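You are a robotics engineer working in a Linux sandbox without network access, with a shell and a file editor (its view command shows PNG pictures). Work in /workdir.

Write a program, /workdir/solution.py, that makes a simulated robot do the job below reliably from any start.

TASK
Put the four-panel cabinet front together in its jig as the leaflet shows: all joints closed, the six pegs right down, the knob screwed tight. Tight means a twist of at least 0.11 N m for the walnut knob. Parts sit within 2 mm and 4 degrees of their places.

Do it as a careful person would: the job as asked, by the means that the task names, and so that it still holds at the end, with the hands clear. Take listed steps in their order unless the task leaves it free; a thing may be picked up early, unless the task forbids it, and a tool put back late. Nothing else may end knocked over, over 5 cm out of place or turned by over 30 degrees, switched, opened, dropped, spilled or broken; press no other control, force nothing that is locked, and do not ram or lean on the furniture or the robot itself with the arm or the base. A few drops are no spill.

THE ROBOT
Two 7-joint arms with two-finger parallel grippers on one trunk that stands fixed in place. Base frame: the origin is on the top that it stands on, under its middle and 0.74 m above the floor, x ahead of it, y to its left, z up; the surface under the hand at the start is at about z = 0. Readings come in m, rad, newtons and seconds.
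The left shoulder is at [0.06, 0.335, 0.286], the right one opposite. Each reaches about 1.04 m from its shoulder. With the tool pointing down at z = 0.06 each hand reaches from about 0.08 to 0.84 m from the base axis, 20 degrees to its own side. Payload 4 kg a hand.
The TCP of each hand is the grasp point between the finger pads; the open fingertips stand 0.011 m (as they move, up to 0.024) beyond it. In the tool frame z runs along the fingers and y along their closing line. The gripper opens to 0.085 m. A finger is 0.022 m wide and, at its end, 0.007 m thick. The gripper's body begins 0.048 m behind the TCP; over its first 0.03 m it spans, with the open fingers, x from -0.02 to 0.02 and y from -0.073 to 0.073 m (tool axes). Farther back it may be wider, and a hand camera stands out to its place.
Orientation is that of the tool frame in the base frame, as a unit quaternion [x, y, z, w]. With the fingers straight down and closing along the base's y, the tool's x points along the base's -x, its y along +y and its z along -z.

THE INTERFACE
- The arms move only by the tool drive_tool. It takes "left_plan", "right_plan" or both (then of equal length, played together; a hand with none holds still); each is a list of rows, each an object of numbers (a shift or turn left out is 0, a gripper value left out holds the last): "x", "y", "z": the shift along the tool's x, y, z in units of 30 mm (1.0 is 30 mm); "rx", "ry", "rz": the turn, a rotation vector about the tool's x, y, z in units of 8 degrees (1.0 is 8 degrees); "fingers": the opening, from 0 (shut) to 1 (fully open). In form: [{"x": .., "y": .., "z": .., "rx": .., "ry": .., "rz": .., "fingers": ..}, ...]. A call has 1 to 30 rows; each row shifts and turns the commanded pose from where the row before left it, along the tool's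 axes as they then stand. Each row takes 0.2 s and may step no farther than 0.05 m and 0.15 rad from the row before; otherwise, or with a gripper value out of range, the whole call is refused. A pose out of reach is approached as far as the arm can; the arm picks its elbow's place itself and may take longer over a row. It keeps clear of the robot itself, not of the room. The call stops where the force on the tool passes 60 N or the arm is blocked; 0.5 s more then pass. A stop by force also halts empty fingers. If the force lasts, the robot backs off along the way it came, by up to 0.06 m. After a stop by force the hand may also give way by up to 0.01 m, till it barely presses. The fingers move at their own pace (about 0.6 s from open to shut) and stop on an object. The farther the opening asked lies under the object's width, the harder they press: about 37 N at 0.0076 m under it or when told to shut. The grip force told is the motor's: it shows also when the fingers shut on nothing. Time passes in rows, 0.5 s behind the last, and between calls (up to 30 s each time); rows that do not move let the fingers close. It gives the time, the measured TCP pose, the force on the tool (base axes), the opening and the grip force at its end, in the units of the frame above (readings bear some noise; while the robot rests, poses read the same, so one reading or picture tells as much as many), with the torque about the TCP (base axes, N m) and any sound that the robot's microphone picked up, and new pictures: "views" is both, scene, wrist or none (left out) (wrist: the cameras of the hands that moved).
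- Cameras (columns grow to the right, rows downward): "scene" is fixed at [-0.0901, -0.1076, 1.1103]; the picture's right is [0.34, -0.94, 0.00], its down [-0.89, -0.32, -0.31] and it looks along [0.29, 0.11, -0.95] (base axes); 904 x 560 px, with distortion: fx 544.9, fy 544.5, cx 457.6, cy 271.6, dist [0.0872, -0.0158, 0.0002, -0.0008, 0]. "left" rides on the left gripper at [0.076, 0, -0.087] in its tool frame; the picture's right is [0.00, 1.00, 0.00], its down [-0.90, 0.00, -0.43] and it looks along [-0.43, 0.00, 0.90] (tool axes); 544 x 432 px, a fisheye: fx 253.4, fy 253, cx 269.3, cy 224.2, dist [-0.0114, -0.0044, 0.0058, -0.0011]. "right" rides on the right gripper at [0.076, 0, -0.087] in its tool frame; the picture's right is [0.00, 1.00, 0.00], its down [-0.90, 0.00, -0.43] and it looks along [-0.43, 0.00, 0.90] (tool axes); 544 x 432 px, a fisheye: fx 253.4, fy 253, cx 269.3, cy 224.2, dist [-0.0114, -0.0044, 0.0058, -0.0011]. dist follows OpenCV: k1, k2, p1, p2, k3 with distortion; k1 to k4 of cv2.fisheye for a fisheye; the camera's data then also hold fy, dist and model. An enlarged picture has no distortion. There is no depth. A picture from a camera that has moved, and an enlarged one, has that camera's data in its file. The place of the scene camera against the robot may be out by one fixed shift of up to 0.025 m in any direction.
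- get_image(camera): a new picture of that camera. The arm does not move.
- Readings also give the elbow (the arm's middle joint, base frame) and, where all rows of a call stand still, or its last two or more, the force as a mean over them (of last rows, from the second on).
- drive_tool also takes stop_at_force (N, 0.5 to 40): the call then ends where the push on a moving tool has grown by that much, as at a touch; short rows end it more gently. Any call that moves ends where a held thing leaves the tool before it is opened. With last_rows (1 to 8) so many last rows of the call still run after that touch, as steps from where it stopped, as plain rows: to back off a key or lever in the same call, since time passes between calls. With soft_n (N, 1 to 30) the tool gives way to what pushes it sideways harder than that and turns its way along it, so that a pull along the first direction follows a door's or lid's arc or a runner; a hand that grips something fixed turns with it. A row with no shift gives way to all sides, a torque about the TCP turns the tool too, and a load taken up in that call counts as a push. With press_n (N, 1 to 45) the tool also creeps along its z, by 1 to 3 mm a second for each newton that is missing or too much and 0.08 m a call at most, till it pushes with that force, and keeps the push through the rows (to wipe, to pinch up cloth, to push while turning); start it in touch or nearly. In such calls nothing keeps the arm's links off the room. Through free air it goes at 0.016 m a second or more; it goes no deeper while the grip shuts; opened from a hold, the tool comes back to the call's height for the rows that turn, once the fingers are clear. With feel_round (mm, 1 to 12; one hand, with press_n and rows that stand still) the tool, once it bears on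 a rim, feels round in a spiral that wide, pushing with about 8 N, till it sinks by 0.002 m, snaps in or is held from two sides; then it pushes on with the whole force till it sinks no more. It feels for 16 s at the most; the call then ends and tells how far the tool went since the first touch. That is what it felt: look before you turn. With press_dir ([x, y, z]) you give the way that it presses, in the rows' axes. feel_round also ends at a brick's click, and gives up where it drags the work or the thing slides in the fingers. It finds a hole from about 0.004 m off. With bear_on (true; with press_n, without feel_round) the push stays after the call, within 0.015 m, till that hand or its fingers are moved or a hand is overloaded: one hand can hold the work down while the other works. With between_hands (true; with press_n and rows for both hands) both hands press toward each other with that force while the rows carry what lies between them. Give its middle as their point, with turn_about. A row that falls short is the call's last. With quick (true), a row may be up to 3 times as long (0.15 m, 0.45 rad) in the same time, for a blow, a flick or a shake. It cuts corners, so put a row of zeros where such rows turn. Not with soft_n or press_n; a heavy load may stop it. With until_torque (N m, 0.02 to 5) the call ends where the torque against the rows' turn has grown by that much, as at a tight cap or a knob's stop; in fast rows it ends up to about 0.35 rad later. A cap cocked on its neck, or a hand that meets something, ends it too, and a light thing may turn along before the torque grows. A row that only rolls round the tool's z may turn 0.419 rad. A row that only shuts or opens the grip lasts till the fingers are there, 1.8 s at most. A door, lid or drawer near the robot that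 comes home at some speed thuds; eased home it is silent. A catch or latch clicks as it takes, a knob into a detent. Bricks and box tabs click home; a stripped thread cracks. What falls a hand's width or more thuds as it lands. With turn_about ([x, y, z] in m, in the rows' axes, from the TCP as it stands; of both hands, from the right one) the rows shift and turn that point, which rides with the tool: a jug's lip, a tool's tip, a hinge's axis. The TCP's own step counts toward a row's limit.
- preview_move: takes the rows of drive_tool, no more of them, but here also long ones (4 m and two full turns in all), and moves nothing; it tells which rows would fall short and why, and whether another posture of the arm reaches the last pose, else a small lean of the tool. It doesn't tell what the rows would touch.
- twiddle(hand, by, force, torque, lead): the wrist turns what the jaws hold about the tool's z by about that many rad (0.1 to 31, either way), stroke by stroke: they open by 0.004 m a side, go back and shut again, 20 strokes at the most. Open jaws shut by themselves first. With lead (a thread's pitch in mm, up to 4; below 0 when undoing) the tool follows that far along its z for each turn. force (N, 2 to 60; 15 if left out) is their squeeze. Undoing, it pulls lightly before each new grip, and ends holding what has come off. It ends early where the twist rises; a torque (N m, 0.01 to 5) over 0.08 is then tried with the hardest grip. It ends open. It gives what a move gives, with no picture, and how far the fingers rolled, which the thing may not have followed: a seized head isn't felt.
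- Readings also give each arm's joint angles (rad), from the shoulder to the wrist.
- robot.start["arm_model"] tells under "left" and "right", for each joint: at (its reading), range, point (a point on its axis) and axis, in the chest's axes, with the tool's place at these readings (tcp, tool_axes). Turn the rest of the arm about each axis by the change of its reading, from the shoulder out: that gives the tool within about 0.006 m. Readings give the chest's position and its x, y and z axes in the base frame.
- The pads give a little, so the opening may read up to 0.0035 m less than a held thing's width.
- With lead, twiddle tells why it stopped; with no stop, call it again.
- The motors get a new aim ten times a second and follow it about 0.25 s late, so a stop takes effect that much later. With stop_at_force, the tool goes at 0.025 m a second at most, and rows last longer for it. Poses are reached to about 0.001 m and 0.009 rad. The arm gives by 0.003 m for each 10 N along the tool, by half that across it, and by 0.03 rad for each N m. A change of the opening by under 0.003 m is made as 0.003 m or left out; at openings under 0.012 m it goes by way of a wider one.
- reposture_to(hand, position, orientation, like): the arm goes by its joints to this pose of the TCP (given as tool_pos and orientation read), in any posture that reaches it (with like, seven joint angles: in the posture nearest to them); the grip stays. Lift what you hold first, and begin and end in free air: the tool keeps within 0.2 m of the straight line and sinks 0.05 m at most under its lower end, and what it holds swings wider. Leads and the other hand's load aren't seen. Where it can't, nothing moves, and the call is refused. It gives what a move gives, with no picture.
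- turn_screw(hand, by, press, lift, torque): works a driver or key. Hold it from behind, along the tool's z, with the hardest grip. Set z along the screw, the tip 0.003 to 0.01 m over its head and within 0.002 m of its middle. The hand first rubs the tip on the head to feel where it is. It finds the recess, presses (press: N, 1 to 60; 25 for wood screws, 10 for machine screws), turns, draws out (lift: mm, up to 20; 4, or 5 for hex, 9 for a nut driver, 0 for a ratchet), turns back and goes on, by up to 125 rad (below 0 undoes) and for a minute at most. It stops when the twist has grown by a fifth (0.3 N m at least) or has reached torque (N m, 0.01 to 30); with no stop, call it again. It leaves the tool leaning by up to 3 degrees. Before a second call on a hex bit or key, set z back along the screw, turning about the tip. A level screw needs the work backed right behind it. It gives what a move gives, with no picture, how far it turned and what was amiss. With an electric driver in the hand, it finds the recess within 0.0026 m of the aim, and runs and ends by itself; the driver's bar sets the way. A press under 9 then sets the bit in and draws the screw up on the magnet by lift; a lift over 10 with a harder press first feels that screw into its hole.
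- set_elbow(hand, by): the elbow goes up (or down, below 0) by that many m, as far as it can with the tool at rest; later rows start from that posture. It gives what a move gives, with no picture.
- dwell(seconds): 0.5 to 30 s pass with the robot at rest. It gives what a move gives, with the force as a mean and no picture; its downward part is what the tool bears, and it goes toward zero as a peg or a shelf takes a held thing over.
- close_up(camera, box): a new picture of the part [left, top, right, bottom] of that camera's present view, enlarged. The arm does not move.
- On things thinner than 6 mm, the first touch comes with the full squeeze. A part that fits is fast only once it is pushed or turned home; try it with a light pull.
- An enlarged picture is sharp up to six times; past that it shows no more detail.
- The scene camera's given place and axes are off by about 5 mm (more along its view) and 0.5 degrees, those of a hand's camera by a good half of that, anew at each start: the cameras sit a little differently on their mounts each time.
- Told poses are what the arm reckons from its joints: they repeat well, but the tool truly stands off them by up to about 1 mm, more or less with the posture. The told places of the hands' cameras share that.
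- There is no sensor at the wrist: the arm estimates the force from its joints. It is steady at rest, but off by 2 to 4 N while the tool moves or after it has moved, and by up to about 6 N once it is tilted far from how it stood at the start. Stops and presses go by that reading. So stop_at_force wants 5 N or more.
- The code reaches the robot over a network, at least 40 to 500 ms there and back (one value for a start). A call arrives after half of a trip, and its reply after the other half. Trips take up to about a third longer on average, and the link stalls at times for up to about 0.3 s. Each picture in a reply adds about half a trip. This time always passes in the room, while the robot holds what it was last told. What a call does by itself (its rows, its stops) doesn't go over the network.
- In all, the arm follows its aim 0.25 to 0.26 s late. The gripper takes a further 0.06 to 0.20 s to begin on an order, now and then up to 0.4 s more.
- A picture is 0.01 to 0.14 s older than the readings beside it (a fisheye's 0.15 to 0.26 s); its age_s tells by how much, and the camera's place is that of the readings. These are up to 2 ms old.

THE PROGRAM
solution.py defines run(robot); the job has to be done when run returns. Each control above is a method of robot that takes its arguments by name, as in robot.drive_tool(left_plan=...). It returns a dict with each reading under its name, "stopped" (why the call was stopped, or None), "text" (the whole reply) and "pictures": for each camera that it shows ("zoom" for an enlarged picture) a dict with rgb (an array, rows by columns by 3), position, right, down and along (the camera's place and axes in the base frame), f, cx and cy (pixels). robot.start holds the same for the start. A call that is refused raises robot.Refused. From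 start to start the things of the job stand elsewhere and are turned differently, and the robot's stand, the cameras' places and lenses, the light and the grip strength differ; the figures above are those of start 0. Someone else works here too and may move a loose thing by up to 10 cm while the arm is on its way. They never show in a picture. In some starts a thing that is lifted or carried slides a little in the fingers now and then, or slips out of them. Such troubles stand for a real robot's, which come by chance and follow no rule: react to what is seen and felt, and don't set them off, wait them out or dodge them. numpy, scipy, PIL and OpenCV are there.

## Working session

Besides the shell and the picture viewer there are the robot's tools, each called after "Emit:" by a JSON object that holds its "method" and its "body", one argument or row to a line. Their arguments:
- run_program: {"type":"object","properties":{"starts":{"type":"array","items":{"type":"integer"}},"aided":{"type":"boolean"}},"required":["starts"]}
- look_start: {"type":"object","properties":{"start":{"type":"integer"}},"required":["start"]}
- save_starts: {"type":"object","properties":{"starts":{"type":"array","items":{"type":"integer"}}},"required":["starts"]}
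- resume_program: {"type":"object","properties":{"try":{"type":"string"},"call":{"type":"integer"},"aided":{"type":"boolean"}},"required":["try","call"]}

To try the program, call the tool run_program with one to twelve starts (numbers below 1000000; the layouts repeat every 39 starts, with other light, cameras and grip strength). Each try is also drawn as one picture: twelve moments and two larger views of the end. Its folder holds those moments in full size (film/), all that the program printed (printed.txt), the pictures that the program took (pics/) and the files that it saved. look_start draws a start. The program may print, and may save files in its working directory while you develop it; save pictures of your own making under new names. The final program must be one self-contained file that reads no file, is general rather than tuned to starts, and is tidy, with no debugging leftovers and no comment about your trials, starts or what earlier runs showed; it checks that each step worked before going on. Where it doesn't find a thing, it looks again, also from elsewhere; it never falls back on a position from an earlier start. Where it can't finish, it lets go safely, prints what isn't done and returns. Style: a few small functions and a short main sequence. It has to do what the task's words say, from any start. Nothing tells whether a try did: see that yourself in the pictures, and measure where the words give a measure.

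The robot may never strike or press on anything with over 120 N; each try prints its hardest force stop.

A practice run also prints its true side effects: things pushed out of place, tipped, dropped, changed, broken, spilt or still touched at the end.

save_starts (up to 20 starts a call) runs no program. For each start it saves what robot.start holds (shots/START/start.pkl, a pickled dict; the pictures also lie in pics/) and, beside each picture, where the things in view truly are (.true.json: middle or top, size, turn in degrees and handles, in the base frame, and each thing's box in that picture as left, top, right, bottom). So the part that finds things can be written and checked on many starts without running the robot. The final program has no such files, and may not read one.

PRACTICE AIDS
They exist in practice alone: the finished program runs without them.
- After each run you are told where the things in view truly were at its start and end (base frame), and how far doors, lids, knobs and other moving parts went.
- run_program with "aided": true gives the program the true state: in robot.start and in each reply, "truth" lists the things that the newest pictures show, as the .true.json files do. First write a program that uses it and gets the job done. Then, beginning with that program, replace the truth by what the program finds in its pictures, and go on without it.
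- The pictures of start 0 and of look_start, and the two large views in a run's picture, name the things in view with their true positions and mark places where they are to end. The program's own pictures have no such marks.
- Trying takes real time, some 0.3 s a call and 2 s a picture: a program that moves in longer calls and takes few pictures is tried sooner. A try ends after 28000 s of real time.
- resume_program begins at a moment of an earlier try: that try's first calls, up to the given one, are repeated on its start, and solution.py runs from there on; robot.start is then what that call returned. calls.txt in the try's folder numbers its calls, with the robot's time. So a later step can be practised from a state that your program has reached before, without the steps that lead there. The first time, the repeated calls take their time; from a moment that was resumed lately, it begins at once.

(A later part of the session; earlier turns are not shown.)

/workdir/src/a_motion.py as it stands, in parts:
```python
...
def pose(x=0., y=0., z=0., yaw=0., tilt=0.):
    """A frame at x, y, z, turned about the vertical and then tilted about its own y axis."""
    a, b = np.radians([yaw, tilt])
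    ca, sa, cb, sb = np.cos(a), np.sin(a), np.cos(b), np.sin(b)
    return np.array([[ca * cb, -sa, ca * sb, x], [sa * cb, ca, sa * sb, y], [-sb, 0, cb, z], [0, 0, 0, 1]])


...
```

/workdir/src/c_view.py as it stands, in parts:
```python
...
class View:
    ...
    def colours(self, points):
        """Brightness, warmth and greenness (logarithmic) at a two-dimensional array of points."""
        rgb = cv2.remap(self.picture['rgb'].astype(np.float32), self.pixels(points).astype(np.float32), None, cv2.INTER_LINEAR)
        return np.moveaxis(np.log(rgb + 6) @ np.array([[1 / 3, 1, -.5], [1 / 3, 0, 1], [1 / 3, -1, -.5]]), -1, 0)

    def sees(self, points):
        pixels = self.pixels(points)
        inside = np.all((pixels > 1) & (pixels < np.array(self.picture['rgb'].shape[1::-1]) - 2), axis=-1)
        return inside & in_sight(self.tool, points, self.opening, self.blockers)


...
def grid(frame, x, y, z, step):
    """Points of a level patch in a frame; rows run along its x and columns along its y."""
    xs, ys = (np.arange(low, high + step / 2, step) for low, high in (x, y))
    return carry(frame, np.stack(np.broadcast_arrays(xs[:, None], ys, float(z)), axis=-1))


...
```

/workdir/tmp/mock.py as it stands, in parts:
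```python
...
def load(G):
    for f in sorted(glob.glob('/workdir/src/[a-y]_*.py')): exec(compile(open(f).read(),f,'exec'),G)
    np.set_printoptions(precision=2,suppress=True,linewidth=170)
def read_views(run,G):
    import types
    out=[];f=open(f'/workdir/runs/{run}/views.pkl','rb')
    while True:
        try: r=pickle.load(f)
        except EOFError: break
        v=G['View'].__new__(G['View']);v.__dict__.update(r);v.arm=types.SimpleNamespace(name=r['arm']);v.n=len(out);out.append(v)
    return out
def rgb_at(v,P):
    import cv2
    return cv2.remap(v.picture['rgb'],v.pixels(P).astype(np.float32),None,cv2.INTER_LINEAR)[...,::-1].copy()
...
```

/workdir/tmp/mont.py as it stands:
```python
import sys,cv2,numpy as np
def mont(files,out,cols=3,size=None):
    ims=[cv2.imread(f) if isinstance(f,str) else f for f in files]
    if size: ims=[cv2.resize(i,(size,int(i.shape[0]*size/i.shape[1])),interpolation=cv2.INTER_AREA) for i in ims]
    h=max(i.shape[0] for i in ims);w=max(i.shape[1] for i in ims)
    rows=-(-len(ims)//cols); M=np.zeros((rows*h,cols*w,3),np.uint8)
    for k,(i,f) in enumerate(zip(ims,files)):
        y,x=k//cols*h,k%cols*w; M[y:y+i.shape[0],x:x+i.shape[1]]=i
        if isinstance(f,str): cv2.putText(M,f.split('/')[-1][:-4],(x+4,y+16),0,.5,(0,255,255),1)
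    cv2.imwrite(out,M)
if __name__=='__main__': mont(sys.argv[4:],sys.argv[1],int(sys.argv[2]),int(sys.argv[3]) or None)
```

View /workdir/tmp/a.jpg

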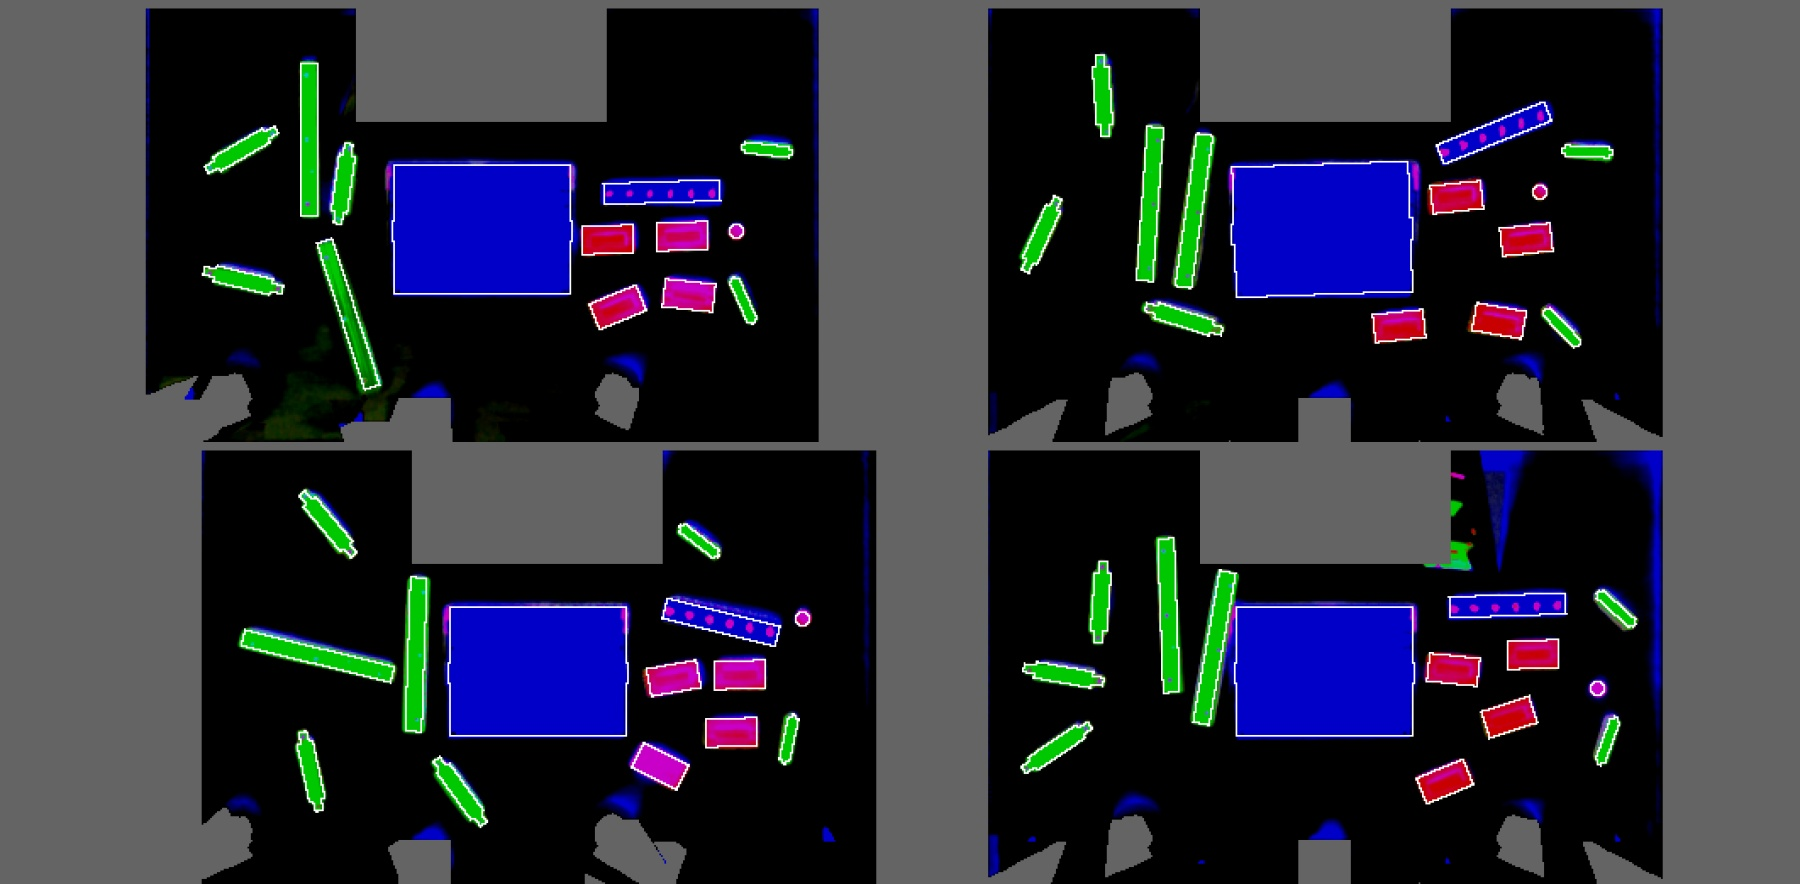

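```bash
cd /workdir; cat > tmp/t7.py <<'E'
import sys;sys.path.insert(0,'tmp');from mock import *;from mont import mont
from scipy.optimize import minimize
load(globals())
J=pickle.load(open('tmp/jigs.pkl','rb'));ims=[]
for s in (2,14,16,33):
    V=[v for v in read_views(f'007_start{s}',globals()) if v.picture.get('model')=='fisheye']
    def plane(p): return J[s]@pose(p[0],0,0,p[1],-p[2])
    def cost(p):
        P=grid(plane(p),(10,290),(-170,170),0,5)
        A=[(cv2.GaussianBlur(v.colours(P)[0],(0,0),1),v.sees(P)) for v in V];c=[]
        for (a,m),(b,n) in itertools.combinations(A,2):
            if (m&n).sum()>1200: c.append(np.corrcoef(a[m&n],b[m&n])[0,1])
        return -np.mean(c)
    best=min(([x,y,50] for x in(210,230,250) for y in(-6,0,6)),key=cost)
    o=minimize(cost,best,method='Nelder-Mead',options=dict(initial_simplex=np.array(best)+np.r_[np.zeros((1,3)),np.diag([8,3,4])],maxfev=70));print(s,o.x,o.fun)
    P=grid(plane(o.x),(-20,380),(-320,320),0,1)
    S=0;W=1e-20
    for v in V:
        w=v.sees(P)*np.abs(plane(o.x)[:3,2]@(v.camera[:3,3]-plane(o.x)[:3,3]))**8/norm(P-v.camera[:3,3],axis=-1)**14*1e16;S=S+rgb_at(v,P)*w[...,None];W=W+w
    ims.append((S/W[...,None]).astype(np.uint8)[::-1,::-1])
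mont(ims,'tmp/a.jpg',2)
E
python3 tmp/t7.py
```

```text
2 [218.98   3.09  53.35] -0.723910461441911
14 [222.13  -0.29  61.32] -0.7026216889408662
16 [227.95   2.35  59.54] -0.8703713376281103
33 [221.27  -4.01  60.41] -0.7710232798405626
```

View /workdir/tmp/a.jpg

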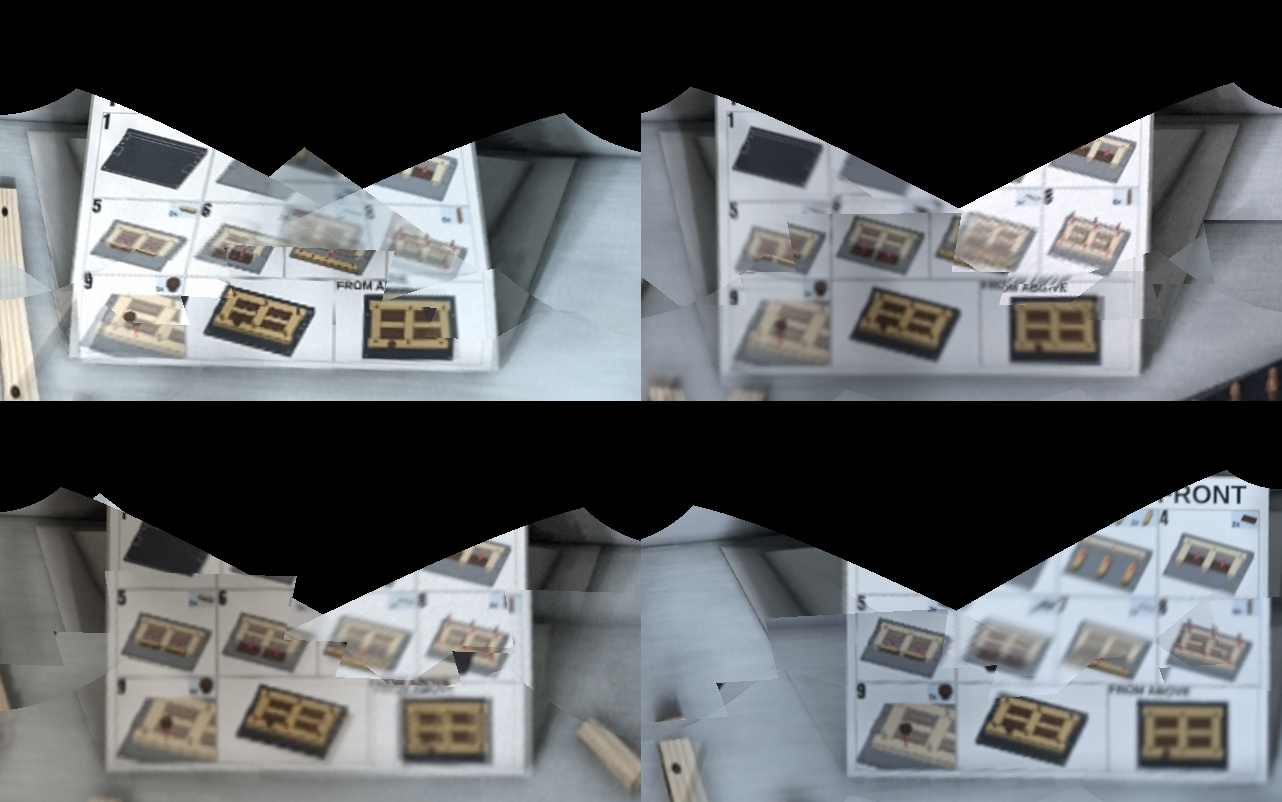

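```bash
cd /workdir
ls runs/007_start2/pics/*.png | grep -v scene | tail -10 > /tmp/l; python3 tmp/mont.py tmp/a.jpg 5 380 $(cat /tmp/l)
```

```text
(no output)
```

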